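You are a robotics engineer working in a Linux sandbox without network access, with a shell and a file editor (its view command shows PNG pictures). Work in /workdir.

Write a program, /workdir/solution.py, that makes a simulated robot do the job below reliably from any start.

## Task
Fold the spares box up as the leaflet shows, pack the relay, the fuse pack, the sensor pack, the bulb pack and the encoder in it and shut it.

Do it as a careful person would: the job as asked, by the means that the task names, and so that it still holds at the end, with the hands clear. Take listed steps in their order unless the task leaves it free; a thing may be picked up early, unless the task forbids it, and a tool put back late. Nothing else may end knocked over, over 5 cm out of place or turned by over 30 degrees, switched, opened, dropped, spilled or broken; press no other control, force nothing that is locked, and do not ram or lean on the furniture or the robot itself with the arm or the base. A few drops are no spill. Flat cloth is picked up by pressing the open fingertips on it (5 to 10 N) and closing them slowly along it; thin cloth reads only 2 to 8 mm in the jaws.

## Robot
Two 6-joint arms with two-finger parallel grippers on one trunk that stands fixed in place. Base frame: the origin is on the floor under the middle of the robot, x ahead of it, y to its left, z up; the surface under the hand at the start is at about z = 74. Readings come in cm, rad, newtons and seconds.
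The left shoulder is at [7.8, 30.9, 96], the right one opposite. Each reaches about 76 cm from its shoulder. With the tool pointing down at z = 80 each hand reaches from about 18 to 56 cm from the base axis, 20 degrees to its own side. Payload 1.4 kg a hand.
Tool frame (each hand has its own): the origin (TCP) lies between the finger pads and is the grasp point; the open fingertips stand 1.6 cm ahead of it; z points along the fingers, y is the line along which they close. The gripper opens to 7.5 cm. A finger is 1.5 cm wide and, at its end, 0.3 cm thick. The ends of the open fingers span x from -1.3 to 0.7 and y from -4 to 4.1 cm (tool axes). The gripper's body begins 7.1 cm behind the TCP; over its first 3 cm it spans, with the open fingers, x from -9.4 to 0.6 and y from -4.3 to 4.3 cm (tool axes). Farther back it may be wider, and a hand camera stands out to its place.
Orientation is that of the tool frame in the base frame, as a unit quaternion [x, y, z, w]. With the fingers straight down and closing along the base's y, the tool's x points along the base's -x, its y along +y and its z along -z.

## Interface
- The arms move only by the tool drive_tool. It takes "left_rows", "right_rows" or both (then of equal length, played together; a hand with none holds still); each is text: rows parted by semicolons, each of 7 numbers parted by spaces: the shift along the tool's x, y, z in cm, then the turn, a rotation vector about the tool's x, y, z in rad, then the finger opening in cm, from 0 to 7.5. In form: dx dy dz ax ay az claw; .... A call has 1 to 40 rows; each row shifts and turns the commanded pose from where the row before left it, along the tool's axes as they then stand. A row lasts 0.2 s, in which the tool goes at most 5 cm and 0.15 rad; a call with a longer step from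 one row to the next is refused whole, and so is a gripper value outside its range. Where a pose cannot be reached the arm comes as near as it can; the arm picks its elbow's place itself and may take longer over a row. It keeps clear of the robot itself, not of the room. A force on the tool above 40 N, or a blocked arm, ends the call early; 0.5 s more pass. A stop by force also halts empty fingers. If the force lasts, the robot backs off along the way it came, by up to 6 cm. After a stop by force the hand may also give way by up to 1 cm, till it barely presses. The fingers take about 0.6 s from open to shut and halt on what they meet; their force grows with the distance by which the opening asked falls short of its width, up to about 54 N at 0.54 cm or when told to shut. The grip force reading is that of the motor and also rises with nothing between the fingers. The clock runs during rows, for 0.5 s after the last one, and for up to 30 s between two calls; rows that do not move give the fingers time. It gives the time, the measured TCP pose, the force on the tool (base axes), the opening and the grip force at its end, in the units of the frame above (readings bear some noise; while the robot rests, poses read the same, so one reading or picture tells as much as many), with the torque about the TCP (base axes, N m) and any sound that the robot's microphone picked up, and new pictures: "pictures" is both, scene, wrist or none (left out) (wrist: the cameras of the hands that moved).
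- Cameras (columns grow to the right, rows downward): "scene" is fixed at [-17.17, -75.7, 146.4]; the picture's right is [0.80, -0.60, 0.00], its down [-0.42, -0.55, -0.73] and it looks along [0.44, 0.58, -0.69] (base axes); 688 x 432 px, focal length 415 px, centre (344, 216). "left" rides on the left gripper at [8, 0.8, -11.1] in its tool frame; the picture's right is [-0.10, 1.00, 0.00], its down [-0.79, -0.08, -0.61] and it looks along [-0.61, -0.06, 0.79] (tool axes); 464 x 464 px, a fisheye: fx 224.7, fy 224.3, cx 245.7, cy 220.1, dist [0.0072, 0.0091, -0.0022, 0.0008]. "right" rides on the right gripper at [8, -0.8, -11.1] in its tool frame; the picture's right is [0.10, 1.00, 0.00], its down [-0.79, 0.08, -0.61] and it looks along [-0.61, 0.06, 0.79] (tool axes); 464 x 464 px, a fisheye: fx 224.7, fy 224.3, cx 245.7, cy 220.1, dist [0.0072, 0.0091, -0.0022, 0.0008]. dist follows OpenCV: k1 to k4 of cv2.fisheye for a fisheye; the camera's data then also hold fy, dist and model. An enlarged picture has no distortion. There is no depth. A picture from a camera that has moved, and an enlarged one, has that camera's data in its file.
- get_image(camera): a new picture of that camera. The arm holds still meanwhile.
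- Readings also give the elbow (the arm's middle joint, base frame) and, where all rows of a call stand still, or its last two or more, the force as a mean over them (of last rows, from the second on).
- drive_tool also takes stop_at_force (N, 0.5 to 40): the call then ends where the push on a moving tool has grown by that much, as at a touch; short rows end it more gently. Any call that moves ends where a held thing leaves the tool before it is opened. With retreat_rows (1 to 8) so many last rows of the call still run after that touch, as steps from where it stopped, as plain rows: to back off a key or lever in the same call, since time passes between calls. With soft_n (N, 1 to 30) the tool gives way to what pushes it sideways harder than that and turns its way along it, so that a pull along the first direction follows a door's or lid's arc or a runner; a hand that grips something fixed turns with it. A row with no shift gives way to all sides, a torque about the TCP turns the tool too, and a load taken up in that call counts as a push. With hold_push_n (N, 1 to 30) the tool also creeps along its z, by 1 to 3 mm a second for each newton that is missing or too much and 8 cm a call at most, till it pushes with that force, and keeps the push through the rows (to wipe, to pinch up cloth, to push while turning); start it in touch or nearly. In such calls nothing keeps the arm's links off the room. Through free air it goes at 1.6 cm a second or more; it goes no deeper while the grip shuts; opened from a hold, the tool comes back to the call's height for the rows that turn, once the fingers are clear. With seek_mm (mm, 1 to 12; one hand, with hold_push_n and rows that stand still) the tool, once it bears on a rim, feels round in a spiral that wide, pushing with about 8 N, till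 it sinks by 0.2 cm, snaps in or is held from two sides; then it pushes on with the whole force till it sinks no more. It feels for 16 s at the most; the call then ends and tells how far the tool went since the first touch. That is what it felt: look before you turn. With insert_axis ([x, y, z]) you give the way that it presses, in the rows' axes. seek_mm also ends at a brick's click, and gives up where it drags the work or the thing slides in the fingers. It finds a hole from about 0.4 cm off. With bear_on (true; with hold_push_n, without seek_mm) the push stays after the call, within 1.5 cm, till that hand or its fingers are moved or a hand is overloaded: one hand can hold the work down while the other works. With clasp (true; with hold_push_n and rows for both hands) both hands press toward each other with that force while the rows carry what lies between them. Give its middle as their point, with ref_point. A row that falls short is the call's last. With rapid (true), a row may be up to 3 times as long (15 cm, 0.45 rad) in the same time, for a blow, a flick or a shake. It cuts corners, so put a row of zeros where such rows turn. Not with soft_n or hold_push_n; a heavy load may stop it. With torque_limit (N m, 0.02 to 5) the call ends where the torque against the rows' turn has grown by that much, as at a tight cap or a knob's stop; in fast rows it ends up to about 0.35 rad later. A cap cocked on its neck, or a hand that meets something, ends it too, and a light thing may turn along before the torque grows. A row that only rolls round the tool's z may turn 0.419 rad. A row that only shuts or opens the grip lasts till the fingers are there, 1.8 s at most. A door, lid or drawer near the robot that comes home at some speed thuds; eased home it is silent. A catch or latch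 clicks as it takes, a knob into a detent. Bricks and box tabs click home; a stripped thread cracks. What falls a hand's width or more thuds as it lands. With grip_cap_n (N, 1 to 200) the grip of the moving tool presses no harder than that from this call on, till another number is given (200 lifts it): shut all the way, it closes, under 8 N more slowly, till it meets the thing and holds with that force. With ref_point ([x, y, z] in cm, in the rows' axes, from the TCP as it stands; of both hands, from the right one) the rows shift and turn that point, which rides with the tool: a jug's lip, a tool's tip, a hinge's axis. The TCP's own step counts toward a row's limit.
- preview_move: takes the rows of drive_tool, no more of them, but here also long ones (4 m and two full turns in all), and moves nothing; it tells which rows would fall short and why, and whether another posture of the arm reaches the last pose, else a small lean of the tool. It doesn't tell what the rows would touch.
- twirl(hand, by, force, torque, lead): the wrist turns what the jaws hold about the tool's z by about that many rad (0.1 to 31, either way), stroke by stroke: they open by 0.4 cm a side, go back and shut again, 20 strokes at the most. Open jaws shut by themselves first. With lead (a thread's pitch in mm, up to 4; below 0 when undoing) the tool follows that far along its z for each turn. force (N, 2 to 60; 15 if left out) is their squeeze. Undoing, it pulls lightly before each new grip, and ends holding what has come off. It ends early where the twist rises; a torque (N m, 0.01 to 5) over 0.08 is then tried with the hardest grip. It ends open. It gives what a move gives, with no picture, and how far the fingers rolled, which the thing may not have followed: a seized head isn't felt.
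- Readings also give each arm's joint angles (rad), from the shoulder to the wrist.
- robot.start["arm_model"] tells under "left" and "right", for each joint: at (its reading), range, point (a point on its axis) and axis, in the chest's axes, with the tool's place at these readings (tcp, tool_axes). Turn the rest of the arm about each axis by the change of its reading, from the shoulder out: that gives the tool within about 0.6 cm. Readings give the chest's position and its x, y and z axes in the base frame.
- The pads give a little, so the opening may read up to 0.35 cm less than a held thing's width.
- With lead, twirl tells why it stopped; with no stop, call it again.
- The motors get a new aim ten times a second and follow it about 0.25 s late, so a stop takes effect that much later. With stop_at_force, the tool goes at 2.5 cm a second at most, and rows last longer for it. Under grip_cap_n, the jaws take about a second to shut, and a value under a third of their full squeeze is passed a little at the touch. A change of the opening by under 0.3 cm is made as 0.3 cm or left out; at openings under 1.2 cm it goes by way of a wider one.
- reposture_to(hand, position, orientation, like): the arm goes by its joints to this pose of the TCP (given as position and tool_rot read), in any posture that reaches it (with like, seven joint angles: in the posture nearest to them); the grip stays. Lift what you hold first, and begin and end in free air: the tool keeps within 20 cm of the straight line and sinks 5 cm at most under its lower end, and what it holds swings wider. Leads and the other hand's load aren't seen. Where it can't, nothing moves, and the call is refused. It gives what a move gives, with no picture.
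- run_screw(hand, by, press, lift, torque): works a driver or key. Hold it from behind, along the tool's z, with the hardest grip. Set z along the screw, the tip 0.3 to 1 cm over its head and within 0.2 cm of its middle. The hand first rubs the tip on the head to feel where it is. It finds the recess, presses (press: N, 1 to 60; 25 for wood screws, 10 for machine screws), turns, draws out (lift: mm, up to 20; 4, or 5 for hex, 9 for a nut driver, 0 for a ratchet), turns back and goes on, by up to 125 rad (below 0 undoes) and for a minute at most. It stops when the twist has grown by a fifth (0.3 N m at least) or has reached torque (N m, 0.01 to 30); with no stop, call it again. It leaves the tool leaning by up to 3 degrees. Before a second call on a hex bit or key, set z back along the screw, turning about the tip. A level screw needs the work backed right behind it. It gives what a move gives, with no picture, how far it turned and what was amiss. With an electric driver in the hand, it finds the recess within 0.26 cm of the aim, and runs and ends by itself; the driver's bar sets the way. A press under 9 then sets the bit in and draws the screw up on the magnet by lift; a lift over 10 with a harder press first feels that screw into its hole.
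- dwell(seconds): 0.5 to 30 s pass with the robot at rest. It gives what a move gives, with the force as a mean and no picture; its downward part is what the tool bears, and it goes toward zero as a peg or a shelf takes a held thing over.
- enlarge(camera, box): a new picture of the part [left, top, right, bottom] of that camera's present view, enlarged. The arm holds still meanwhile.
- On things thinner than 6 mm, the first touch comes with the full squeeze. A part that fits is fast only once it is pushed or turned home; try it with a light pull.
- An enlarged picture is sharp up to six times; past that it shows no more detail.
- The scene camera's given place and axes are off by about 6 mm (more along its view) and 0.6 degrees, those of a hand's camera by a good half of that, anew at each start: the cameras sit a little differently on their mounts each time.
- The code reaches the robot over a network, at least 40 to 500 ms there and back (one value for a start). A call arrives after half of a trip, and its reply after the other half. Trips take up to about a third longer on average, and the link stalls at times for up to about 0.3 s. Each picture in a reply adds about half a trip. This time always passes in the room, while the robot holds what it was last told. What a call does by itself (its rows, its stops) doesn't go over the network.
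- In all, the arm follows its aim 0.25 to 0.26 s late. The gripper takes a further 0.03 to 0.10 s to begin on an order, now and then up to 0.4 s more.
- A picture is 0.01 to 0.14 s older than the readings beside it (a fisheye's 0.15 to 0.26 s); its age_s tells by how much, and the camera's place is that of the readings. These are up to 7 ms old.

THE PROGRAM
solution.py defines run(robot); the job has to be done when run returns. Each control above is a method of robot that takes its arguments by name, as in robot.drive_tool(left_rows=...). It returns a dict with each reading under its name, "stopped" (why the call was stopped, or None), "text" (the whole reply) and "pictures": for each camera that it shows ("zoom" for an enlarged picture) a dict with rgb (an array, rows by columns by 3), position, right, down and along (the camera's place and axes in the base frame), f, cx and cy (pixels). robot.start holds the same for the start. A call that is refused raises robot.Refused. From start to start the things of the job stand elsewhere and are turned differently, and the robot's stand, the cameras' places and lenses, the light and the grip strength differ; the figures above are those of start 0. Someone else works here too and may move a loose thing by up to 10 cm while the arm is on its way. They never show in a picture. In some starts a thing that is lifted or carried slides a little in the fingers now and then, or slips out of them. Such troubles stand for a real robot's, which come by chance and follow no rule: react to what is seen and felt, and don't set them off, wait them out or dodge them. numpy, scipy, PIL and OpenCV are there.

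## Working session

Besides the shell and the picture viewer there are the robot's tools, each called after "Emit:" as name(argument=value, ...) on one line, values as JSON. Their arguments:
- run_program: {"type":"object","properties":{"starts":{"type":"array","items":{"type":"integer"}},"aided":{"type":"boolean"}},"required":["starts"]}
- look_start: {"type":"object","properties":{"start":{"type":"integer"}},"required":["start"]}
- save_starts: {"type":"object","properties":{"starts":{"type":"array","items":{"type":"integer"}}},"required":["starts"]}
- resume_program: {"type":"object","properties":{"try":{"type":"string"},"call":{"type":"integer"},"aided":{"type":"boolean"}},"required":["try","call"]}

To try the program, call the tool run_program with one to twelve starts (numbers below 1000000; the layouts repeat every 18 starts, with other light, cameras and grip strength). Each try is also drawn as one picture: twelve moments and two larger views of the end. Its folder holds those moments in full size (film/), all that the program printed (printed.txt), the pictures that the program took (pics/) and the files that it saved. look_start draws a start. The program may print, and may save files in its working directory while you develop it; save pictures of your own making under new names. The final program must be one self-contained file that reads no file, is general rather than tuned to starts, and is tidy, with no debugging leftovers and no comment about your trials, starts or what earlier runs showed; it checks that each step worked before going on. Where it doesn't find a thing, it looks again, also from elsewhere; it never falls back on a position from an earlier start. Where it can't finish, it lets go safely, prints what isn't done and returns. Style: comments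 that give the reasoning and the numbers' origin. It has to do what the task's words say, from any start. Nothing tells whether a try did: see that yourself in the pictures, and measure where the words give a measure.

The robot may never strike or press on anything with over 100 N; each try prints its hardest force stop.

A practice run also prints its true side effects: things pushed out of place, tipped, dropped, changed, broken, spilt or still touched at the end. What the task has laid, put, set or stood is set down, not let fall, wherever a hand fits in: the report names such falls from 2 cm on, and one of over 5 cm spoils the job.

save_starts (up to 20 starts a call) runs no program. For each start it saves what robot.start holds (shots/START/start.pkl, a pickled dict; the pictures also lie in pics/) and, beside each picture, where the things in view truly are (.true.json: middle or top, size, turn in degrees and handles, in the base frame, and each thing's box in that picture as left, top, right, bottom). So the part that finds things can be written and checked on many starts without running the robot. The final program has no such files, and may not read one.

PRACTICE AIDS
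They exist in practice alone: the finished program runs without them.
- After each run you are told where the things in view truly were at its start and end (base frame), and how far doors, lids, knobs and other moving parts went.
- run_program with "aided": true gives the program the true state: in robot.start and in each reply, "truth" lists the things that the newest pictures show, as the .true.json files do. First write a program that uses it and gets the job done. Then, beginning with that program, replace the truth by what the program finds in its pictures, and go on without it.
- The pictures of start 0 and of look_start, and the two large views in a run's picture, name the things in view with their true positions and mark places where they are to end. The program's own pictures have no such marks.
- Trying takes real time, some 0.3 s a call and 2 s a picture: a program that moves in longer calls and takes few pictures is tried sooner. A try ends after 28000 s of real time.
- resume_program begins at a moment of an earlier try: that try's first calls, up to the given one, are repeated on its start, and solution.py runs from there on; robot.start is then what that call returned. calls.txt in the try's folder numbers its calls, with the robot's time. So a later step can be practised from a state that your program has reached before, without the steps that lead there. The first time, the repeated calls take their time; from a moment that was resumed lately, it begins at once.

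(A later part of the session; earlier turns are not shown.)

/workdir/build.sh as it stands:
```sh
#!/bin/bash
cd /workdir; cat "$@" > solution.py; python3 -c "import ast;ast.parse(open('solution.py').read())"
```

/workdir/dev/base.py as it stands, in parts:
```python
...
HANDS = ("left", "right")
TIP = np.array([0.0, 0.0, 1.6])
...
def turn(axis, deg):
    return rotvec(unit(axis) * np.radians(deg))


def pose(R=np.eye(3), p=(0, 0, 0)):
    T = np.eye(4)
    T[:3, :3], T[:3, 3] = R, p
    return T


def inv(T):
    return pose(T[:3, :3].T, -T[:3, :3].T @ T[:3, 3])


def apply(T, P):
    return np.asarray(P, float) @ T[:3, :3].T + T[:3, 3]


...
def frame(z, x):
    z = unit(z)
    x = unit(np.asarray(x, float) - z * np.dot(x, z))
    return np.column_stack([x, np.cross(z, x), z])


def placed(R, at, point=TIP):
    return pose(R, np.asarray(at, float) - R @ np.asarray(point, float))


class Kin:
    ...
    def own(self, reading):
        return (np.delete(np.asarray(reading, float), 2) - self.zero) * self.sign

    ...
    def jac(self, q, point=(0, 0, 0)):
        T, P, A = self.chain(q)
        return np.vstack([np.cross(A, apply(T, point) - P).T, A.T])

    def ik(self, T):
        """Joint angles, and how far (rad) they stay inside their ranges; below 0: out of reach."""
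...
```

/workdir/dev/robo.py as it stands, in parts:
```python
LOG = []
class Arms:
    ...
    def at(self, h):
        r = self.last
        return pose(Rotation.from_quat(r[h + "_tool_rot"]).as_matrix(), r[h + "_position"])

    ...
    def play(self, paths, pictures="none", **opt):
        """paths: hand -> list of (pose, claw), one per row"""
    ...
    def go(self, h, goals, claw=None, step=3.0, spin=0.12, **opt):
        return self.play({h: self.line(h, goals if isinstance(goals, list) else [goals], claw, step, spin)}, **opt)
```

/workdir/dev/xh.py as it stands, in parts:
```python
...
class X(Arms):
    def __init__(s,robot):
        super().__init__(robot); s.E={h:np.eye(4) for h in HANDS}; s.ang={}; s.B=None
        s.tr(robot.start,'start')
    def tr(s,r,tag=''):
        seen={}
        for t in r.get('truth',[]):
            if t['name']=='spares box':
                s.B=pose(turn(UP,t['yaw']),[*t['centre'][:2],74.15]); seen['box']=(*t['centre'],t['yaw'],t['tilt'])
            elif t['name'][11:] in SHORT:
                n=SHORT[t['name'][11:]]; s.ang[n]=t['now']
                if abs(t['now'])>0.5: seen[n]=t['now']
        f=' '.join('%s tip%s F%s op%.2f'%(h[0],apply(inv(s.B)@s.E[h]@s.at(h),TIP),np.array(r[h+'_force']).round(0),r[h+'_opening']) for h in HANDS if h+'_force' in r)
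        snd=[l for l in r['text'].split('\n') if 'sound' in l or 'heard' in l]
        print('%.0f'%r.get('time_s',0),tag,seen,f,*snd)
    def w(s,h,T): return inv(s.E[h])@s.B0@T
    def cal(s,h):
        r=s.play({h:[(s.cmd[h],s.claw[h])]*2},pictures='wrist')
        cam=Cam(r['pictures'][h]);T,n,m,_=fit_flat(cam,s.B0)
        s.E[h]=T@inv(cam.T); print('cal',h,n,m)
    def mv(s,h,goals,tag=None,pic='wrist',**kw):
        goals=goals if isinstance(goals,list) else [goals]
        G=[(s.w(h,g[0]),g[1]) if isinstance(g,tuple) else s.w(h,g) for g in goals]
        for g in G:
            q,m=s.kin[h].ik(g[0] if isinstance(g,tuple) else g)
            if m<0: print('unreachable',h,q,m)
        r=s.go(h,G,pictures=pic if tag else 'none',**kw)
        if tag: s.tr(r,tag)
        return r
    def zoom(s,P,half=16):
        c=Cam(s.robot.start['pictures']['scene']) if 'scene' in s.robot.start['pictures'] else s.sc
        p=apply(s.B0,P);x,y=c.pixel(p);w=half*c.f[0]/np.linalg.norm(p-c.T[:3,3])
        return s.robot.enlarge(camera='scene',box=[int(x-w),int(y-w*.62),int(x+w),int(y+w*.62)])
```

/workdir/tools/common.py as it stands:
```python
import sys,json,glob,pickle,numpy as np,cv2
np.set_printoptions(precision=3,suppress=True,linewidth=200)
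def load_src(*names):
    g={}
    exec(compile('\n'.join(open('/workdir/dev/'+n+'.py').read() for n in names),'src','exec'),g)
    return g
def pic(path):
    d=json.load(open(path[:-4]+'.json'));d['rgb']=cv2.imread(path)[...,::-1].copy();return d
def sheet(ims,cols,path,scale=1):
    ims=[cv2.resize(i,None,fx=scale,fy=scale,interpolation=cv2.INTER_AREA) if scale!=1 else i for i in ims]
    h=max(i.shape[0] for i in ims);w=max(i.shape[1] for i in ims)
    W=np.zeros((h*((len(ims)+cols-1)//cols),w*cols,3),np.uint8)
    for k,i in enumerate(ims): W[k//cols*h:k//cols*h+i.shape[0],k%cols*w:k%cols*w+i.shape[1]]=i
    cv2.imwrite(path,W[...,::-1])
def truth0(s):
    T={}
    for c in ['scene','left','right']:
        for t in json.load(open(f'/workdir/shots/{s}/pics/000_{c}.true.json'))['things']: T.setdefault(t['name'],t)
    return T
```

Emit:
run_program(starts=[6], aided=true)

```text
start 6: the program ran to its end; ended at 83 s after 40 calls; force stops 0; side effects: none; picture: runs/006_start6/film.png
truly, at the start (base frame, cm): spares box middle [41.3, -9.2, 74.1], turned -175.0 degrees; relay middle [25.2, 11.3, 75.1], turned -124.0 degrees; spares box inside top [41.4, -9.4, 74.3], turned -175.0 degrees; fuse pack middle [32.4, 21.8, 74.9], turned -107.0 degrees; sensor pack middle [41.8, 17.6, 75.1], turned -118.0 degrees; bulb pack middle [64.5, 19.7, 75.0], turned 35.0 degrees; encoder middle [33.7, 14.4, 75.2], turned -2.0 degrees; spares box right side middle [29.3, -10.2, 74.1], turned to 0.0 degrees (shut 90.0, open 0.0); processor fan middle [30.1, 31.0, 74.7], turned -90.0 degrees; processor middle [41.1, 28.2, 76.0], turned -90.0 degrees; spares box right back ear middle [30.2, -20.7, 74.1], turned to 0.0 degrees (shut 90.0, open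 0.0); spares box right front ear middle [28.4, 0.5, 74.1], turned to -0.0 degrees (shut 90.0, open 0.0); spares box back wall middle [42.2, -19.7, 74.1], turned to -0.0 degrees (shut 90.0, open 0.0); red memory module middle [40.4, 39.2, 76.4], turned -90.0 degrees; coin cell middle [47.1, 28.2, 76.0], turned -90.0 degrees; spares box front wall middle [40.4, 1.3, 74.1], turned to -0.0 degrees (shut 90.0, open 0.0)
truly, at the end (base frame, cm): spares box middle [42.8, -9.0, 74.2], turned -176.0 degrees; relay middle [25.2, 11.3, 75.1], turned -124.0 degrees; spares box inside top [42.8, -9.2, 74.3], turned -176.0 degrees; fuse pack middle [32.4, 21.8, 74.9], turned -107.0 degrees; sensor pack middle [41.8, 17.6, 75.1], turned -118.0 degrees; bulb pack middle [64.5, 19.7, 75.0], turned 35.0 degrees; encoder middle [33.7, 14.4, 75.2], turned -2.0 degrees; spares box right side middle [30.8, -9.8, 74.2], turned to 0.0 degrees (shut 90.0, open 0.0); spares box right back ear middle [31.5, -20.3, 74.2], turned to 0.5 degrees (shut 90.0, open 0.0); spares box right front ear middle [30.1, 1.0, 74.2], turned to 0.3 degrees (shut 90.0, open 0.0); spares box back wall middle [43.5, -19.5, 74.2], turned to -0.0 degrees (shut 90.0, open 0.0); spares box front wall middle [42.1, 1.6, 74.2], turned to 0.1 degrees (shut 90.0, open 0.0); spares box right lid wing middle [33.2, -30.6, 74.2], turned to 0.0 degrees (shut 90.0, open 0.0); spares box wall top middle [41.9, 4.3, 74.2], turned to -0.0 degrees (shut 90.0, open 0.0); processor fan middle [30.1, 31.0, 74.7], turned -90.0 degrees; spares box inner wall middle [41.8, 7.0, 74.2], turned to -0.0 degrees (shut 90.0, open 0.0)
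truly, parts that move: spares box right side turns from 90 (shut) to 0 (open) degrees: 0 at the start, -0.1 to 1.4 on the way, 0 at the end; spares box right back ear turns from 90 (shut) to 0 (open) degrees: 0 at the start, 0 to 0.5 on the way, 0.5 at the end; spares box right front ear turns from 90 (shut) to 0 (open) degrees: -0 at the start, -0 to 0.3 on the way, 0.3 at the end; spares box back wall turns from 90 (shut) to 0 (open) degrees: -0 at the start, -0 to 0.1 on the way, -0 at the end; spares box front wall turns from 90 (shut) to 0 (open) degrees: -0 at the start, -0 to 0.2 on the way, 0.1 at the end; spares box right lid wing turns from 90 (shut) to 0 (open) degrees: 0 at the start, 0 to 0 on the way, 0 at the end; spares box wall top turns from 90 (shut) to 0 (open) degrees: -0 at the start, -0 to -0 on the way, -0 at the end; spares box inner wall turns from 90 (shut) to 0 (open) degrees: 0 at the start, 0 to 0 on the way, -0 at the end
0. 1.] op7.49 r tip[12.7   2.06  1.94] F[5. 1. 3.] op6.53
32 again {'box': (41.6, -9.1, 74.1, -175.0, 0), 'sideR': 1.4} l tip[  7.91 -34.92  19.32] F[ 1.  1. -0.] op7.49 r tip[13.09  1.95  0.45] F[ 0.  0. 10.] op6.50
33 close {'box': (41.5, -9.1, 74.1, -175.0, 0), 'sideR': 1.3} l tip[  7.81 -34.91  19.32] F[0. 1. 0.] op7.49 r tip[12.24  1.89  0.34] F[-5. -3.  9.] op4.72
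34 tilt10 {'box': (41.5, -9.1, 74.1, -175.0, 0), 'sideR': 1.3} l tip[  7.81 -34.91  19.32] F[1. 1. 0.] op7.49 r tip[12.17  1.93  0.7 ] F[-7. -2.  6.] op4.72
36 tilt20 {'box': (41.5, -9.1, 74.1, -175.0, 0), 'sideR': 1.3} l tip[  7.81 -34.91  19.32] F[-1. -0.  0.] op7.49 r tip[12.11  2.02  1.06] F[-5. -1.  6.] op4.72
38 tilt30 {'box': (41.5, -9.1, 74.1, -175.0, 0), 'sideR': 1.3} l tip[  7.81 -34.91  19.32] F[ 0.  0. -0.] op7.49 r tip[11.97  2.08  1.43] F[-6. -2.  3.] op4.72
39 release {'box': (41.5, -9.1, 74.1, -175.0, 0), 'sideR': 1.3} l tip[  7.81 -34.91  19.32] F[-0.  0. -0.] op7.49 r tip[12.62  2.04  1.98] F[6. 3. 2.] op6.50
43 pinch {'box': (41.4, -9.0, 74.1, -176.0, 0)} l tip[  8.33 -34.67  19.32] F[0. 0. 0.] op7.49 r tip[10.23  2.02  0.31] F[-6. -0.  5.] op0.23
44 over0 {'box': (41.4, -9.0, 74.1, -176.0, 0)} l tip[  8.33 -34.67  19.32] F[-0.  0. -1.] op7.49 r tip[9.6  1.95 0.31] F[-5. -1.  5.] op0.00
46 release {'box': (41.4, -9.0, 74.1, -176.0, 0)} l tip[  8.33 -34.67  19.32] F[ 0. -1. -0.] op7.49 r tip[9.8  2.22 1.08] F[ 1.  2. -2.] op6.04
50 pinch {'box': (41.8, -8.9, 74.1, -176.0, 0)} l tip[  8.73 -34.59  19.32] F[ 0. -0. -0.] op7.49 r tip[10.51  2.23  0.33] F[-1.  0.  4.] op0.17
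51 over15 {'box': (41.8, -8.9, 74.1, -176.0, 0)} l tip[  8.73 -34.59  19.32] F[-0. -0. -0.] op7.49 r tip[10.13  2.22  0.21] F[-4.  0.  2.] op0.00
53 release {'box': (42.3, -9.0, 74.1, -176.0, 0)} l tip[  9.23 -34.73  19.32] F[-0. -1. -0.] op7.49 r tip[10.5   2.22  1.07] F[ 2.  1. -3.] op5.97
58 pinch {'box': (42.5, -8.9, 74.1, -176.0, 0)} l tip[  9.43 -34.64  19.32] F[ 1. -0.  0.] op7.49 r tip[11.19  2.13  0.33] F[-4. -1.  4.] op0.17
60 over30 {'box': (42.6, -9.0, 74.2, -176.0, 0)} l tip[  9.53 -34.75  19.32] F[ 0.  0. -0.] op7.49 r tip[10.82  2.24  0.17] F[-10.  -3.   3.] op0.00
62 release {'box': (42.8, -9.0, 74.2, -176.0, 0)} l tip[  9.73 -34.75  19.32] F[-0. -0. -0.] op7.49 r tip[10.62  2.14  1.27] F[ 3.  2. -4.] op6.01
83  {'box': (42.8, -9.0, 74.2, -176.0, 0)} l tip[  9.73 -34.75  19.32] F[0. 0. 0.] op7.49 r tip[10.62  2.14  1.27] F[ 1.  1. -2.] op6.01
0 later {'box': (42.8, -9.0, 74.2, -176.0, 0)}
```

```bash
cd /workdir; head -30 $(ls -d runs/*/ | tail -1)printed.txt
```

```text
0 start {'box': (41.3, -9.2, 74.1, -175.0, 0)} l tip[  7.62 -34.98  19.31] F[-1.  0.  0.] op7.49 r tip[ 9.72  0.26 19.43] F[ 1.  0. -1.] op7.49
[[ 0.    1.    0.  ]
 [ 0.97  0.   -0.26]
 [-0.26  0.   -0.97]]
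cal right 154 0.10466554660936793
7 down {'box': (41.3, -9.2, 74.1, -175.0, 0)} l tip[  7.61 -35.    19.31] F[0. 1. 1.] op7.49 r tip[11.24  1.87  0.77] F[-1. -2. 10.] op7.49
8 close {'box': (41.3, -9.2, 74.1, -175.0, 0)} l tip[  7.61 -35.    19.31] F[ 0. -0. -0.] op7.49 r tip[11.48  2.03  0.22] F[-4. -1.  8.] op6.30
10 tilt5 {'box': (41.5, -9.2, 74.1, -175.0, 0), 'sideR': 1.4} l tip[  7.8  -35.01  19.31] F[-1.  1. -0.] op7.49 r tip[11.59  2.    0.49] F[-5. -2.  7.] op5.97
11 tilt12 {'box': (41.4, -9.2, 74.1, -175.0, 0), 'sideR': 1.4} l tip[  7.71 -35.    19.31] F[ 0. -0.  1.] op7.49 r tip[11.41  2.01  0.76] F[-5. -2.  5.] op5.68
13 tilt20 {'box': (41.4, -9.2, 74.1, -175.0, 0), 'sideR': 1.4} l tip[  7.71 -35.    19.32] F[-0.  1. -0.] op7.49 r tip[11.32  2.08  1.06] F[-7. -2.  5.] op5.35
14 tilt30 {'box': (41.3, -9.2, 74.1, -175.0, 0), 'sideR': 1.4} l tip[  7.61 -35.    19.32] F[ 0.  0. -0.] op7.49 r tip[11.07  2.06  1.37] F[-3. -2.  5.] op5.05
15 release {'box': (41.3, -9.2, 74.1, -175.0, 0), 'sideR': 1.4} l tip[  7.61 -35.    19.32] F[0. 1. 0.] op7.49 r tip[11.68  1.99  1.81] F[2. 0. 4.] op6.44
21  {'box': (41.3, -9.2, 74.1, -175.0, 0), 'sideR': 1.4} l tip[  7.61 -35.    19.32] F[-1. -0. -1.] op7.49 r tip[11.68  1.99  1.81] F[0. 1. 4.] op6.44
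0 later {'box': (41.3, -9.2, 74.1, -175.0, 0), 'sideR': 1.4} 
22 again {'box': (41.3, -9.2, 74.1, -175.0, 0), 'sideR': 1.4} l tip[  7.61 -35.    19.32] F[-0. -0. -0.] op7.49 r tip[12.05  1.82  0.33] F[-2. -1.  9.] op6.44
24 close {'box': (41.6, -9.1, 74.1, -175.0, 0), 'sideR': 1.1} l tip[  7.91 -34.92  19.32] F[-1.  0. -0.] op7.49 r tip[12.25  1.94  0.32] F[-5. -4. 10.] op4.69
26 tilt10 {'box': (41.6, -9.1, 74.1, -175.0, 0), 'sideR': 1.4} l tip[  7.91 -34.92  19.32] F[ 1. -0. -1.] op7.49 r tip[12.14  1.98  0.65] F[-5. -0.  6.] op4.69
27 tilt20 {'box': (41.6, -9.1, 74.1, -175.0, 0), 'sideR': 1.4} l tip[  7.91 -34.92  19.32] F[ 0. -0. -0.] op7.49 r tip[12.12  2.11  1.05] F[-6. -1.  4.] op4.69
29 tilt30 {'box': (41.6, -9.1, 74.1, -175.0, 0), 'sideR': 1.4} l tip[  7.91 -34.92  19.32] F[0. 1. 1.] op7.49 r tip[11.98  2.13  1.43] F[-6. -2.  3.] op4.69
30 release {'box': (41.6, -9.1, 74.1, -175.0, 0), 'sideR': 1.4} l tip[  7.91 -34.92  19.32] F[1. 0. 1.] op7.49 r tip[12.7   2.06  1.94] F[5. 1. 3.] op6.53
32 again {'box': (41.6, -9.1, 74.1, -175.0, 0), 'sideR': 1.4} l tip[  7.91 -34.92  19.32] F[ 1.  1. -0.] op7.49 r tip[13.09  1.95  0.45] F[ 0.  0. 10.] op6.50
33 close {'box': (41.5, -9.1, 74.1, -175.0, 0), 'sideR': 1.3} l tip[  7.81 -34.91  19.32] F[0. 1. 0.] op7.49 r tip[12.24  1.89  0.34] F[-5. -3.  9.] op4.72
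34 tilt10 {'box': (41.5, -9.1, 74.1, -175.0, 0), 'sideR': 1.3} l tip[  7.81 -34.91  19.32] F[1. 1. 0.] op7.49 r tip[12.17  1.93  0.7 ] F[-7. -2.  6.] op4.72
36 tilt20 {'box': (41.5, -9.1, 74.1, -175.0, 0), 'sideR': 1.3} l tip[  7.81 -34.91  19.32] F[-1. -0.  0.] op7.49 r tip[12.11  2.02  1.06] F[-5. -1.  6.] op4.72
38 tilt30 {'box': (41.5, -9.1, 74.1, -175.0, 0), 'sideR': 1.3} l tip[  7.81 -34.91  19.32] F[ 0.  0. -0.] op7.49 r tip[11.97  2.08  1.43] F[-6. -2.  3.] op4.72
39 release {'box': (41.5, -9.1, 74.1, -175.0, 0), 'sideR': 1.3} l tip[  7.81 -34.91  19.32] F[-0.  0. -0.] op7.49 r tip[12.62  2.04  1.98] F[6. 3. 2.] op6.50
43 pinch {'box': (41.4, -9.0, 74.1, -176.0, 0)} l tip[  8.33 -34.67  19.32] F[0. 0. 0.] op7.49 r tip[10.23  2.02  0.31] F[-6. -0.  5.] op0.23
44 over0 {'box': (41.4, -9.0, 74.1, -176.0, 0)} l tip[  8.33 -34.67  19.32] F[-0.  0. -1.] op7.49 r tip[9.6  1.95 0.31] F[-5. -1.  5.] op0.00
46 release {'box': (41.4, -9.0, 74.1, -176.0, 0)} l tip[  8.33 -34.67  19.32] F[ 0. -1. -0.] op7.49 r tip[9.8  2.22 1.08] F[ 1.  2. -2.] op6.04
50 pinch {'box': (41.8, -8.9, 74.1, -176.0, 0)} l tip[  8.73 -34.59  19.32] F[ 0. -0. -0.] op7.49 r tip[10.51  2.23  0.33] F[-1.  0.  4.] op0.17
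```

```bash
cd /workdir; python3 - <<'E'
import sys;sys.path.insert(0,'tools')
from common import *
f=sorted(glob.glob('runs/006_start6/pics/*zoom.png'));g=sorted(glob.glob('runs/006_start6/pics/*right.png'))
c=lambda p:cv2.resize(pic(p)['rgb'][140:260,150:342],None,fx=3.58,fy=3.58,interpolation=cv2.INTER_CUBIC)
sheet([pic(f[0])['rgb'],pic(f[1])['rgb'],c(g[3]),c(g[4])],2,'/tmp/a.png')
E
```

```text
(no output)
```

View /tmp/a.png

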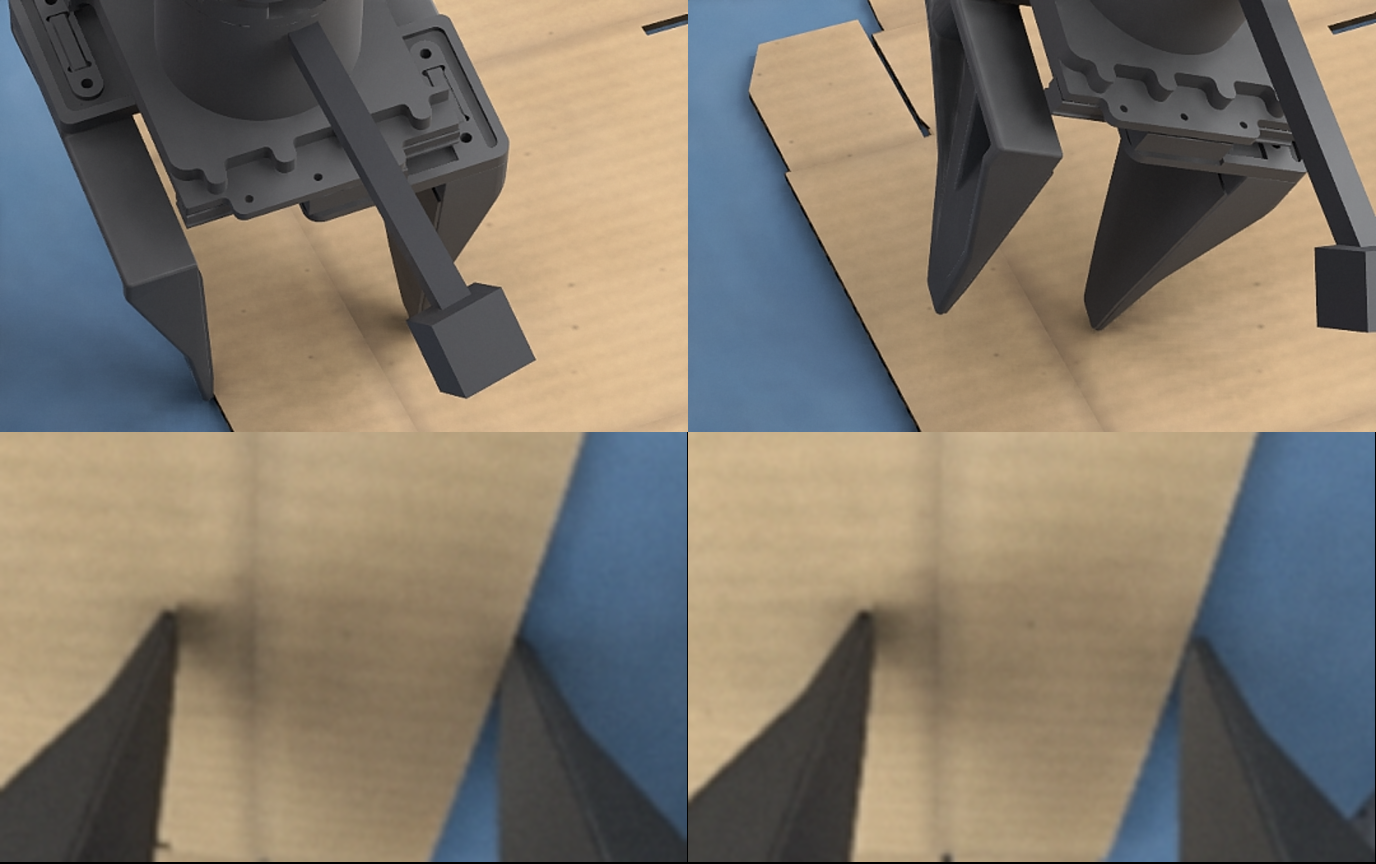

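```bash
cd /workdir; python3 - <<'E'
s=open('dev/xh.py').read()
s=s.replace("for h in HANDS if h+'_force' in r)","for h in HANDS if h+'_force' in r and h==s.cur)").replace("s.B=None\n","s.B=None; s.cur=None\n")
s=s.replace("        goals=goals if isinstance(goals,list) else [goals]\n","        goals=goals if isinstance(goals,list) else [goals]; s.cur=h\n")
s=s.replace("apply(inv(s.B)@s.E[h]@s.at(h),TIP)","apply(inv(s.B)@s.E[h]@s.at(h),s.pt)").replace("s.cur=None\n","s.cur=None; s.pt=TIP\n")
s=s.replace("        if tag: s.tr(r,tag)\n","        if tag: s.tr(r,tag)\n")
s=s.replace("seen['box']=(*t['centre'],t['yaw'],t['tilt'])","seen['b']=(*t['centre'][:2],int(t['yaw']))+((t['centre'][2],t['tilt']) if t['tilt'] or t['centre'][2]>74.25 else ())")
s+='''    def servo(s,h,T,n=2,claw=None):
        G=s.w(h,T); s.cur=h
        s.go(h,G,claw=claw)
        for i in range(n):
            M=s.at(h); C=s.cmd[h]
            s.go(h,pose(G[:3,:3]@M[:3,:3].T@C[:3,:3],C[:3,3]+G[:3,3]-M[:3,3]))
    def rel(s,h,d,tag=None,pic='none',**kw):
        s.cur=h; C=s.cmd[h].copy(); C[:3,3]+=s.E[h][:3,:3].T@s.B0[:3,:3]@np.array(d,float)
        r=s.go(h,C,pictures=pic,**kw)
        if tag: s.tr(r,tag)
        return r
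'''
open('dev/xh.py','w').write(s)
E
cat > dev/e4.py <<'E'

def run(robot):
    A=X(robot);A.B0=A.B.copy()
    Rh=frame([0,0.55,-0.83],[0.3,-1,0])
    A.mv('left',[placed(Rh,[0,-16,18]),placed(Rh,[-1,-9,9])],claw=0);A.cal('left')
    Rw=lambda lam: turn([0,1,0],lam)@frame([0,0,-1],[0,1,0])
    OP=4.0; pad=np.array([0,OP/2,1.6])
    A.mv('right',placed(Rw(20),[16,2,7],pad),claw=OP);A.cal('right')
    A.mv('left',[placed(Rh,[-1,-5,2])])
    A.mv('left',[placed(Rh,[-1,-5.7,-4.0])],'hold',step=1)
    A.pt=pad;h='right'
    for lam in (0,15,30,45,60):
        A.B0=A.B.copy()
        A.mv(h,placed(Rw(lam),[16,2,3],pad))
        A.servo(h,placed(Rw(lam),[15.0,2,1.0],pad),1)
        A.rel(h,[0,0,-1.3],'down%d'%lam,step=.5)
        A.rel(h,[-1.5,0,0],'push',step=.3,pic='wrist')
        A.rel(h,[0,0,1.2],'lift',step=.3,pic='wrist')
        A.rel(h,[0,0,1.0],'lift',step=.3,pic='wrist')
        if A.ang['sideR']>5:
            A.rel(h,[-.3,0,1.0],'lift',step=.3,pic='wrist')
            A.zoom([12,0,2],8)
        A.rel(h,[3,0,0],'release',step=1,pic='wrist')
        if A.ang['sideR']>5: break
E
./build.sh dev/base.py dev/robo.py dev/model.py dev/flat.py dev/xh.py dev/e4.py
```

```text
(no output)
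```

Emit:
run_program(starts=[6], aided=true)

```text
start 6: the program ran to its end; ended at 59 s after 46 calls; force stops 0; side effects: spares is still touched; picture: runs/007_start6/film.png
truly, at the start (base frame, cm): spares box middle [41.3, -9.2, 74.1], turned -175.0 degrees; relay middle [25.2, 11.3, 75.1], turned -124.0 degrees; spares box inside top [41.4, -9.4, 74.3], turned -175.0 degrees; fuse pack middle [32.4, 21.8, 74.9], turned -107.0 degrees; sensor pack middle [41.8, 17.6, 75.1], turned -118.0 degrees; bulb pack middle [64.5, 19.7, 75.0], turned 35.0 degrees; encoder middle [33.7, 14.4, 75.2], turned -2.0 degrees; spares box right side middle [29.3, -10.2, 74.1], turned to 0.0 degrees (shut 90.0, open 0.0); processor fan middle [30.1, 31.0, 74.7], turned -90.0 degrees; processor middle [41.1, 28.2, 76.0], turned -90.0 degrees; spares box right back ear middle [30.2, -20.7, 74.1], turned to 0.0 degrees (shut 90.0, open 0.0); spares box right front ear middle [28.4, 0.5, 74.1], turned to -0.0 degrees (shut 90.0, open 0.0); spares box back wall middle [42.2, -19.7, 74.1], turned to -0.0 degrees (shut 90.0, open 0.0); red memory module middle [40.4, 39.2, 76.4], turned -90.0 degrees; coin cell middle [47.1, 28.2, 76.0], turned -90.0 degrees; spares box front wall middle [40.4, 1.3, 74.1], turned to -0.0 degrees (shut 90.0, open 0.0)
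truly, at the end (base frame, cm): spares box middle [42.5, -10.5, 74.1], turned -175.0 degrees; spares box inside top [42.5, -10.7, 74.3], turned -175.0 degrees; fuse pack middle [32.4, 21.8, 74.9], turned -107.0 degrees; sensor pack middle [41.8, 17.6, 75.1], turned -118.0 degrees; bulb pack middle [64.5, 19.7, 75.0], turned 35.0 degrees; encoder middle [33.7, 14.4, 75.2], turned -2.0 degrees; spares box front wall middle [41.6, 0.0, 74.2], turned to 0.0 degrees (shut 90.0, open 0.0); spares box wall top middle [41.4, 2.8, 74.2], turned to -0.0 degrees (shut 90.0, open 0.0); spares box right side middle [30.5, -11.6, 74.2], turned to 0.0 degrees (shut 90.0, open 0.0); spares box inner wall middle [41.1, 5.4, 74.2], turned to -0.0 degrees (shut 90.0, open 0.0); spares box left side middle [54.5, -9.5, 74.2], turned to 0.1 degrees (shut 90.0, open 0.0); spares box left front ear middle [53.6, 1.2, 74.2], turned to 0.0 degrees (shut 90.0, open 0.0); spares box right back ear middle [31.4, -22.0, 74.2], turned to 0.0 degrees (shut 90.0, open 0.0); spares box right front ear middle [29.6, -0.9, 74.2], turned to 0.0 degrees (shut 90.0, open 0.0); spares box back wall middle [43.4, -21.0, 74.1], turned to 0.0 degrees (shut 90.0, open 0.0); spares box left back ear middle [55.4, -19.9, 74.2], turned to 0.0 degrees (shut 90.0, open 0.0)
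truly, parts that move: spares box right side turns from 90 (shut) to 0 (open) degrees: 0 at the start, 0 to 0.2 on the way, 0 at the end; spares box right back ear turns from 90 (shut) to 0 (open) degrees: 0 at the start, 0 to 0 on the way, 0 at the end; spares box right front ear turns from 90 (shut) to 0 (open) degrees: -0 at the start, -0 to -0 on the way, 0 at the end; spares box back wall turns from 90 (shut) to 0 (open) degrees: -0 at the start, -0 to -0 on the way, 0 at the end; spares box front wall turns from 90 (shut) to 0 (open) degrees: -0 at the start, -0 to -0 on the way, 0 at the end; spares box wall top turns from 90 (shut) to 0 (open) degrees: -0 at the start, -0 to -0 on the way, -0 at the end; spares box inner wall turns from 90 (shut) to 0 (open) degrees: 0 at the start, 0 to 0 on the way, -0 at the end; spares box left front ear turns from 90 (shut) to 0 (open) degrees: -0 at the start, -0 to -0 on the way, 0 at the end
0 start {'b': (41.3, -9.2, -175)} 
cal left 242 0.10263902025809347
cal right 176 0.15283429262636622
13 hold {'b': (42.0, -10.2, -176)} l tip[-1.38 -4.91  0.4 ] F[-3.  2. 13.] op0.00
17 down0 {'b': (42.0, -10.2, -176)} r tip[14.81  1.79  0.07] F[-3. -1.  4.] op3.89
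18 push {'b': (42.1, -10.3, -176)} r tip[14.57  1.85  0.21] F[-8. -2.  5.] op3.89
20 lift {'b': (42.2, -10.3, -176)} r tip[14.4   1.95  0.31] F[-1. -0. -2.] op3.89
21 lift {'b': (42.2, -10.3, -176)} r tip[14.    1.75  1.21] F[-1.  1. -4.] op3.89
22 release {'b': (42.2, -10.3, -176)} r tip[16.51  1.75  1.61] F[ 4.  3. -2.] op3.89
26 down15 {'b': (42.2, -10.3, -176)} r tip[14.95  2.01  0.02] F[-3. -1.  5.] op3.89
28 push {'b': (42.2, -10.3, -176)} r tip[14.83  2.09  0.  ] F[-8. -1.  9.] op3.93
29 lift {'b': (42.3, -10.4, -176)} r tip[14.5   2.21  0.15] F[-2.  0. -3.] op3.89
31 lift {'b': (42.3, -10.4, -176)} r tip[14.    1.94  1.16] F[-0. -0. -3.] op3.89
32 release {'b': (42.3, -10.4, -176)} r tip[16.42  1.91  1.68] F[ 3.  3. -3.] op3.89
36 down30 {'b': (42.3, -10.4, -176)} r tip[14.92  1.9   0.18] F[-5. -2. 13.] op3.89
37 push {'b': (42.3, -10.4, -176)} r tip[14.74  2.02  0.15] F[-17.  -2.  21.] op3.89
39 lift {'b': (42.5, -10.5, -175)} r tip[14.63  2.04  0.27] F[-4. -2.  1.] op3.89
40 lift {'b': (42.5, -10.5, -175)} r tip[14.2   1.66  1.07] F[-0.  1. -4.] op3.89
41 release {'b': (42.5, -10.5, -175)} r tip[16.45  1.47  1.42] F[ 3.  2. -4.] op3.89
45 down45 {'b': (42.5, -10.5, -175)} r tip[16.01  1.68  2.84] F[ 2. -2.  2.] op3.89
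46 push {'b': (42.5, -10.5, -175)} r tip[14.93  2.29  2.74] F[-2. -2.  1.] op3.89
48 lift {'b': (42.5, -10.5, -175)} r tip[14.88  2.24  3.58] F[-1.  1. -5.] op3.89
49 lift {'b': (42.5, -10.5, -175)} r tip[14.66  2.27  4.65] F[-1. -1. -5.] op3.89
50 release {'b': (42.5, -10.5, -175)} r tip[16.64  1.65  4.87] F[ 3.  2. -3.] op3.89
53 down60 {'b': (42.5, -10.5, -175)} r tip[16.41  1.48  3.33] F[-2.  1.  2.] op3.89
55 push {'b': (42.5, -10.5, -175)} r tip[15.35  2.13  2.55] F[-3. -1.  2.] op3.89
56 lift {'b': (42.5, -10.5, -175)} r tip[14.81  2.31  3.17] F[-2.  0. -2.] op3.89
58 lift {'b': (42.5, -10.5, -175)} r tip[14.28  2.2   3.84] F[-1.  0. -3.] op3.89
59 release {'b': (42.5, -10.5, -175)} r tip[16.43  1.68  5.63] F[ 3.  4. -4.] op3.89
```

```bash
cd /workdir; head -16 $(ls -d runs/*/ | tail -1)printed.txt
```

```text
0 start {'b': (41.3, -9.2, -175)} 
cal left 242 0.10263902025809347
cal right 176 0.15283429262636622
13 hold {'b': (42.0, -10.2, -176)} l tip[-1.38 -4.91  0.4 ] F[-3.  2. 13.] op0.00
17 down0 {'b': (42.0, -10.2, -176)} r tip[14.81  1.79  0.07] F[-3. -1.  4.] op3.89
18 push {'b': (42.1, -10.3, -176)} r tip[14.57  1.85  0.21] F[-8. -2.  5.] op3.89
20 lift {'b': (42.2, -10.3, -176)} r tip[14.4   1.95  0.31] F[-1. -0. -2.] op3.89
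21 lift {'b': (42.2, -10.3, -176)} r tip[14.    1.75  1.21] F[-1.  1. -4.] op3.89
22 release {'b': (42.2, -10.3, -176)} r tip[16.51  1.75  1.61] F[ 4.  3. -2.] op3.89
26 down15 {'b': (42.2, -10.3, -176)} r tip[14.95  2.01  0.02] F[-3. -1.  5.] op3.89
28 push {'b': (42.2, -10.3, -176)} r tip[14.83  2.09  0.  ] F[-8. -1.  9.] op3.93
29 lift {'b': (42.3, -10.4, -176)} r tip[14.5   2.21  0.15] F[-2.  0. -3.] op3.89
31 lift {'b': (42.3, -10.4, -176)} r tip[14.    1.94  1.16] F[-0. -0. -3.] op3.89
32 release {'b': (42.3, -10.4, -176)} r tip[16.42  1.91  1.68] F[ 3.  3. -3.] op3.89
36 down30 {'b': (42.3, -10.4, -176)} r tip[14.92  1.9   0.18] F[-5. -2. 13.] op3.89
37 push {'b': (42.3, -10.4, -176)} r tip[14.74  2.02  0.15] F[-17.  -2.  21.] op3.89
```

```bash
cd /workdir; cat > tools/fric.py <<'E'
from common import *
globals().update(load_src('base'))
X=[];Y=[];X2=[];Y2=[]
for run,s in (('004_start6',6),('004_start17',17)):
    L=pickle.load(open(f'runs/{run}/log.pkl','rb'));st=pickle.load(open(f'shots/{s}/start.pkl','rb'))
    for h in HANDS:
        k=Kin(st,h);X=[];Y=[];X2=[];Y2=[]
        for i,(cmd,r) in enumerate(L):
            if h+'_mean force' not in r: continue
            qc=k.ik(cmd[h])[0];q=k.own(r[h+'_joint angles'])
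            J=k.jac(q);J[:3]/=100
            M=np.linalg.inv(J.T)*(q-qc)
            X.append(M[:3]);Y.append(r[h+'_mean force']);X2.append(M[3:]);Y2.append(r[h+'_wrist_torque'])
        for a,b in ((X,Y),(X2,Y2)):
            a=np.vstack(a);b=np.concatenate(b);c=np.linalg.lstsq(a,b)[0];print(s,h,c,np.std(b),np.std(b-a@c))
E
python3 tools/fric.py
```

```text
6 left [19.669 45.569 14.693  0.56  38.421  4.581] 2.3413409243984606 0.8458521568942745
6 left [-2.111 -0.09  -0.835  2.668  4.898  4.01 ] 0.03870549159182816 0.02545548029078634
6 right [32.025 48.664 20.483 13.698 31.725  6.43 ] 2.2954203981889174 1.512737533011748
6 right [-15.108  -0.25    0.424   2.857   8.51    3.557] 0.05214489558963966 0.030240395033421134
17 left [27.094 67.054  7.995 -5.317  4.603 -3.373] 1.9510912116299879 1.133546689317545
17 left [-5.159  1.763  0.663 -0.224  5.839  3.39 ] 0.036302106970829424 0.02299749096565981
17 right [25.379 80.996 19.295 13.843 23.697 -5.842] 2.5125757482292093 0.9560842261455673
17 right [-4.75   3.924 -3.1    3.481  5.946  2.611] 0.042104502320372564 0.027485380913835594
```

```bash
cd /workdir; cat > dev/e4.py <<'E'

def run(robot):
    A=X(robot);A.B0=A.B.copy()
    Rh=frame([0,0.55,-0.83],[0.3,-1,0])
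    A.mv('left',[placed(Rh,[0,-16,18]),placed(Rh,[-1,-9,9])],claw=0);A.cal('left')
    Rw=lambda lam: turn([0,1,0],lam)@frame([0,0,-1],[0,1,0])
    OP=4.0; pad=np.array([0,OP/2,1.6])
    A.mv('right',placed(Rw(20),[16,2,7],pad),claw=OP);A.cal('right')
    A.mv('left',[placed(Rh,[0,-4,2])])
    A.mv('left',[placed(Rh,[1.0,-6,-6.5])],'hold',step=1)
    A.pt=pad;h='right'
    for lam in (0,15,28):
        A.B0=A.B.copy()
        A.mv(h,placed(Rw(lam),[16,2,3],pad))
        A.servo(h,placed(Rw(lam),[15.0,2,1.0],pad),1)
        A.rel(h,[0,0,-1.2],'down%d'%lam,step=.5)
        A.rel(h,[-3.2,0,0],'push',step=.4)
        for i in range(5):
            A.rel(h,[0,0,0.6],'lift',step=.2,pic='wrist')
            if i>1 and A.ang['sideR']<2 and apply(inv(A.B)@A.E[h]@A.at(h),pad)[2]>.6: break
        if A.ang['sideR']>5:
            A.zoom([12,0,2],8)
        A.rel(h,[4.5,0,0],'release',step=1,pic='wrist')
        if A.ang['sideR']>5: break
    pickle.dump(LOG,open('log.pkl','wb'))
E
./build.sh dev/base.py dev/robo.py dev/model.py dev/flat.py dev/xh.py dev/e4.py
```

```text
(no output)
```

Emit:
run_program(starts=[6], aided=true)

```text
start 6: the program ran to its end; ended at 48 s after 34 calls; force stops 0; side effects: spares is still touched; picture: runs/008_start6/film.png
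truly, at the start (base frame, cm): spares box middle [41.3, -9.2, 74.1], turned -175.0 degrees; relay middle [25.2, 11.3, 75.1], turned -124.0 degrees; spares box inside top [41.4, -9.4, 74.3], turned -175.0 degrees; fuse pack middle [32.4, 21.8, 74.9], turned -107.0 degrees; sensor pack middle [41.8, 17.6, 75.1], turned -118.0 degrees; bulb pack middle [64.5, 19.7, 75.0], turned 35.0 degrees; encoder middle [33.7, 14.4, 75.2], turned -2.0 degrees; spares box right side middle [29.3, -10.2, 74.1], turned to 0.0 degrees (shut 90.0, open 0.0); processor fan middle [30.1, 31.0, 74.7], turned -90.0 degrees; processor middle [41.1, 28.2, 76.0], turned -90.0 degrees; spares box right back ear middle [30.2, -20.7, 74.1], turned to 0.0 degrees (shut 90.0, open 0.0); spares box right front ear middle [28.4, 0.5, 74.1], turned to -0.0 degrees (shut 90.0, open 0.0); spares box back wall middle [42.2, -19.7, 74.1], turned to -0.0 degrees (shut 90.0, open 0.0); red memory module middle [40.4, 39.2, 76.4], turned -90.0 degrees; coin cell middle [47.1, 28.2, 76.0], turned -90.0 degrees; spares box front wall middle [40.4, 1.3, 74.1], turned to -0.0 degrees (shut 90.0, open 0.0)
truly, at the end (base frame, cm): spares box middle [43.8, -11.6, 74.1], turned -174.0 degrees; spares box inside top [43.9, -11.7, 74.3], turned -174.0 degrees; fuse pack middle [32.4, 21.8, 74.9], turned -107.0 degrees; sensor pack middle [41.8, 17.6, 75.1], turned -118.0 degrees; bulb pack middle [64.5, 19.7, 75.0], turned 35.0 degrees; encoder middle [33.7, 14.4, 75.2], turned -2.0 degrees; spares box right side middle [31.8, -12.7, 74.2], turned to 0.6 degrees (shut 90.0, open 0.0); spares box front wall middle [42.8, -1.0, 74.2], turned to 0.1 degrees (shut 90.0, open 0.0); spares box wall top middle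 [42.5, 1.7, 74.2], turned to -0.0 degrees (shut 90.0, open 0.0); spares box right back ear middle [32.9, -23.2, 74.2], turned to 0.1 degrees (shut 90.0, open 0.0); spares box inner wall middle [42.3, 4.4, 74.2], turned to -0.0 degrees (shut 90.0, open 0.0); spares box right front ear middle [30.8, -2.0, 74.2], turned to 0.0 degrees (shut 90.0, open 0.0); spares box left side middle [55.8, -10.4, 74.2], turned to 0.3 degrees (shut 90.0, open 0.0); spares box left front ear middle [54.8, 0.3, 74.2], turned to 0.0 degrees (shut 90.0, open 0.0); spares box back wall middle [44.9, -22.1, 74.1], turned to 0.0 degrees (shut 90.0, open 0.0); spares box left back ear middle [56.9, -20.8, 74.2], turned to 0.1 degrees (shut 90.0, open 0.0)
truly, parts that move: spares box right side turns from 90 (shut) to 0 (open) degrees: 0 at the start, 0 to 1.2 on the way, 0.6 at the end; spares box right back ear turns from 90 (shut) to 0 (open) degrees: 0 at the start, 0 to 0.1 on the way, 0.1 at the end; spares box right front ear turns from 90 (shut) to 0 (open) degrees: -0 at the start, -0 to -0 on the way, 0 at the end; spares box back wall turns from 90 (shut) to 0 (open) degrees: -0 at the start, -0 to -0 on the way, 0 at the end; spares box front wall turns from 90 (shut) to 0 (open) degrees: -0 at the start, -0 to 0.1 on the way, 0.1 at the end; spares box wall top turns from 90 (shut) to 0 (open) degrees: -0 at the start, -0 to -0 on the way, -0 at the end; spares box inner wall turns from 90 (shut) to 0 (open) degrees: 0 at the start, 0 to 0 on the way, -0 at the end; spares box left front ear turns from 90 (shut) to 0 (open) degrees: -0 at the start, -0 to -0 on the way, 0 at the end
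0 start {'b': (41.3, -9.2, -175)} 
cal left 244 0.10868318486111406
cal right 175 0.15246189585630923
13 hold {'b': (42.7, -10.9, -176)} l tip[ 0.03 -4.2   0.28] F[-4.  6. 20.] op0.00
17 down0 {'b': (42.7, -10.9, -176)} r tip[14.79  1.78  0.07] F[-2. -2.  2.] op3.89
20 push {'b': (43.0, -11.1, -176)} r tip[13.28  2.01  0.21] F[-8. -2.  4.] op3.89
21 lift {'b': (43.0, -11.1, -176)} r tip[12.61  1.73  0.21] F[-2. -0.  1.] op3.89
22 lift {'b': (43.0, -11.2, -176)} r tip[12.38  1.52  0.32] F[ 1.  0. -3.] op3.89
23 lift {'b': (43.0, -11.2, -176)} r tip[12.41  1.57  0.89] F[-1. -0. -4.] op3.89
25 release {'b': (43.0, -11.2, -176)} r tip[16.35  1.56  1.23] F[ 5.  3. -2.] op3.89
29 down15 {'b': (43.0, -11.2, -176)} r tip[15.03  2.01  0.03] F[-3. -3.  5.] op3.89
31 push {'b': (43.1, -11.2, -176)} r tip[14.42  2.19 -0.08] F[-8. -0.  8.] op3.93
32 lift {'b': (43.4, -11.4, -175)} r tip[14.37  2.03 -0.03] F[-5. -1.  2.] op3.93
33 lift {'b': (43.4, -11.4, -175)} r tip[14.36  2.01  0.06] F[-4. -0. -4.] op3.93
34 lift {'b': (43.4, -11.4, -175), 'sideR': 1.2} r tip[13.52  1.9   0.72] F[-2.  1. -3.] op3.89
36 release {'b': (43.4, -11.4, -175), 'sideR': 1.2} r tip[16.48  1.49  1.36] F[ 4.  2. -1.] op3.89
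40 down28 {'b': (43.5, -11.4, -175), 'sideR': 1.2} r tip[15.24  2.03  0.16] F[-4. -2. 10.] op3.89
42 push {'b': (43.5, -11.4, -175), 'sideR': 1.2} r tip[14.97  2.24  0.06] F[-20.  -0.  26.] op3.93
43 lift {'b': (43.5, -11.4, -175), 'sideR': 1.2} r tip[14.97  2.22  0.1 ] F[-16.   0.  16.] op3.93
44 lift {'b': (43.5, -11.4, -175), 'sideR': 1.2} r tip[14.96  2.18  0.14] F[-12.   2.   9.] op3.93
45 lift {'b': (43.8, -11.5, -174), 'sideR': 0.8} r tip[14.38  2.3   0.33] F[-4. -0. -1.] op3.93
46 lift {'b': (43.8, -11.6, -174), 'sideR': 0.6} r tip[13.21  1.96  1.32] F[-1.  1. -4.] op3.89
48 release {'b': (43.8, -11.6, -174), 'sideR': 0.6} r tip[16.54  1.42  1.8 ] F[ 3.  3. -2.] op3.89
```

```bash
cd /workdir; cat > dev/e3.py <<'E'

def run(robot):
    A=X(robot);A.B0=A.B.copy()
    h='right'
    R0=frame([0,0,-1],[0,1,0])
    Rw=lambda lam: turn([0,1,0],lam)@R0
    outer=lambda op: np.array([0,op/2,1.6]); inner=lambda op: np.array([0,-op/2,1.6])
    V=2
    A.mv(h,placed(Rw(8),[15.3,V,7],outer(7.5)),claw=7.5);A.cal(h)
    for depth,top,rows,op1 in ((1.2,25,3,5.0),(2.5,25,3,5.0),(2.5,12,2,5.6),(2.5,25,8,5.0)):
        A.B0=A.B.copy(); A.pt=outer(7.5)
        A.mv(h,placed(Rw(4),[15.0,V,3],outer(7.5)),claw=7.5)
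        A.servo(h,placed(Rw(4),[14.9,V,1],outer(7.5)),1)
        A.rel(h,[0,0,-1.2-depth],'down',step=.7)
        C=inv(A.B0)@A.E[h]@A.cmd[h]
        P=apply(C,inner(7.5))
        path=[(A.w(h,pose(C[:3,:3],C[:3,3]+[0.1*i,0,0])),7.5-.25*i) for i in (1,2,3)]
        A.pt=outer(6.75)
        A.tr(A.play({h:path},pictures='wrist'),'close')
        C=inv(A.B0)@A.E[h]@A.cmd[h];P=apply(C,inner(6.75))
        path=[(A.w(h,placed(turn([0,1,0],-top*t)@C[:3,:3],P+[(6.75-op1)*t,0,0],inner(6.75+(op1-6.75)*t))),6.75+(op1-6.75)*min(1,t*1.3)) for t in np.arange(1,rows+1)/rows]
        A.pt=outer(op1)
        A.tr(A.play({h:path},pictures='wrist'),'tilt')
        if A.ang['sideR']>5: A.zoom([12,0,2],8)
        A.go(h,A.cmd[h],claw=7.5)
        A.rel(h,[0,0,5],'release',pic='wrist')
        if A.ang['sideR']>5: break
    pickle.dump(LOG,open('log.pkl','wb'))
E
./build.sh dev/base.py dev/robo.py dev/model.py dev/flat.py dev/xh.py dev/e3.py
```

```text
(no output)
```

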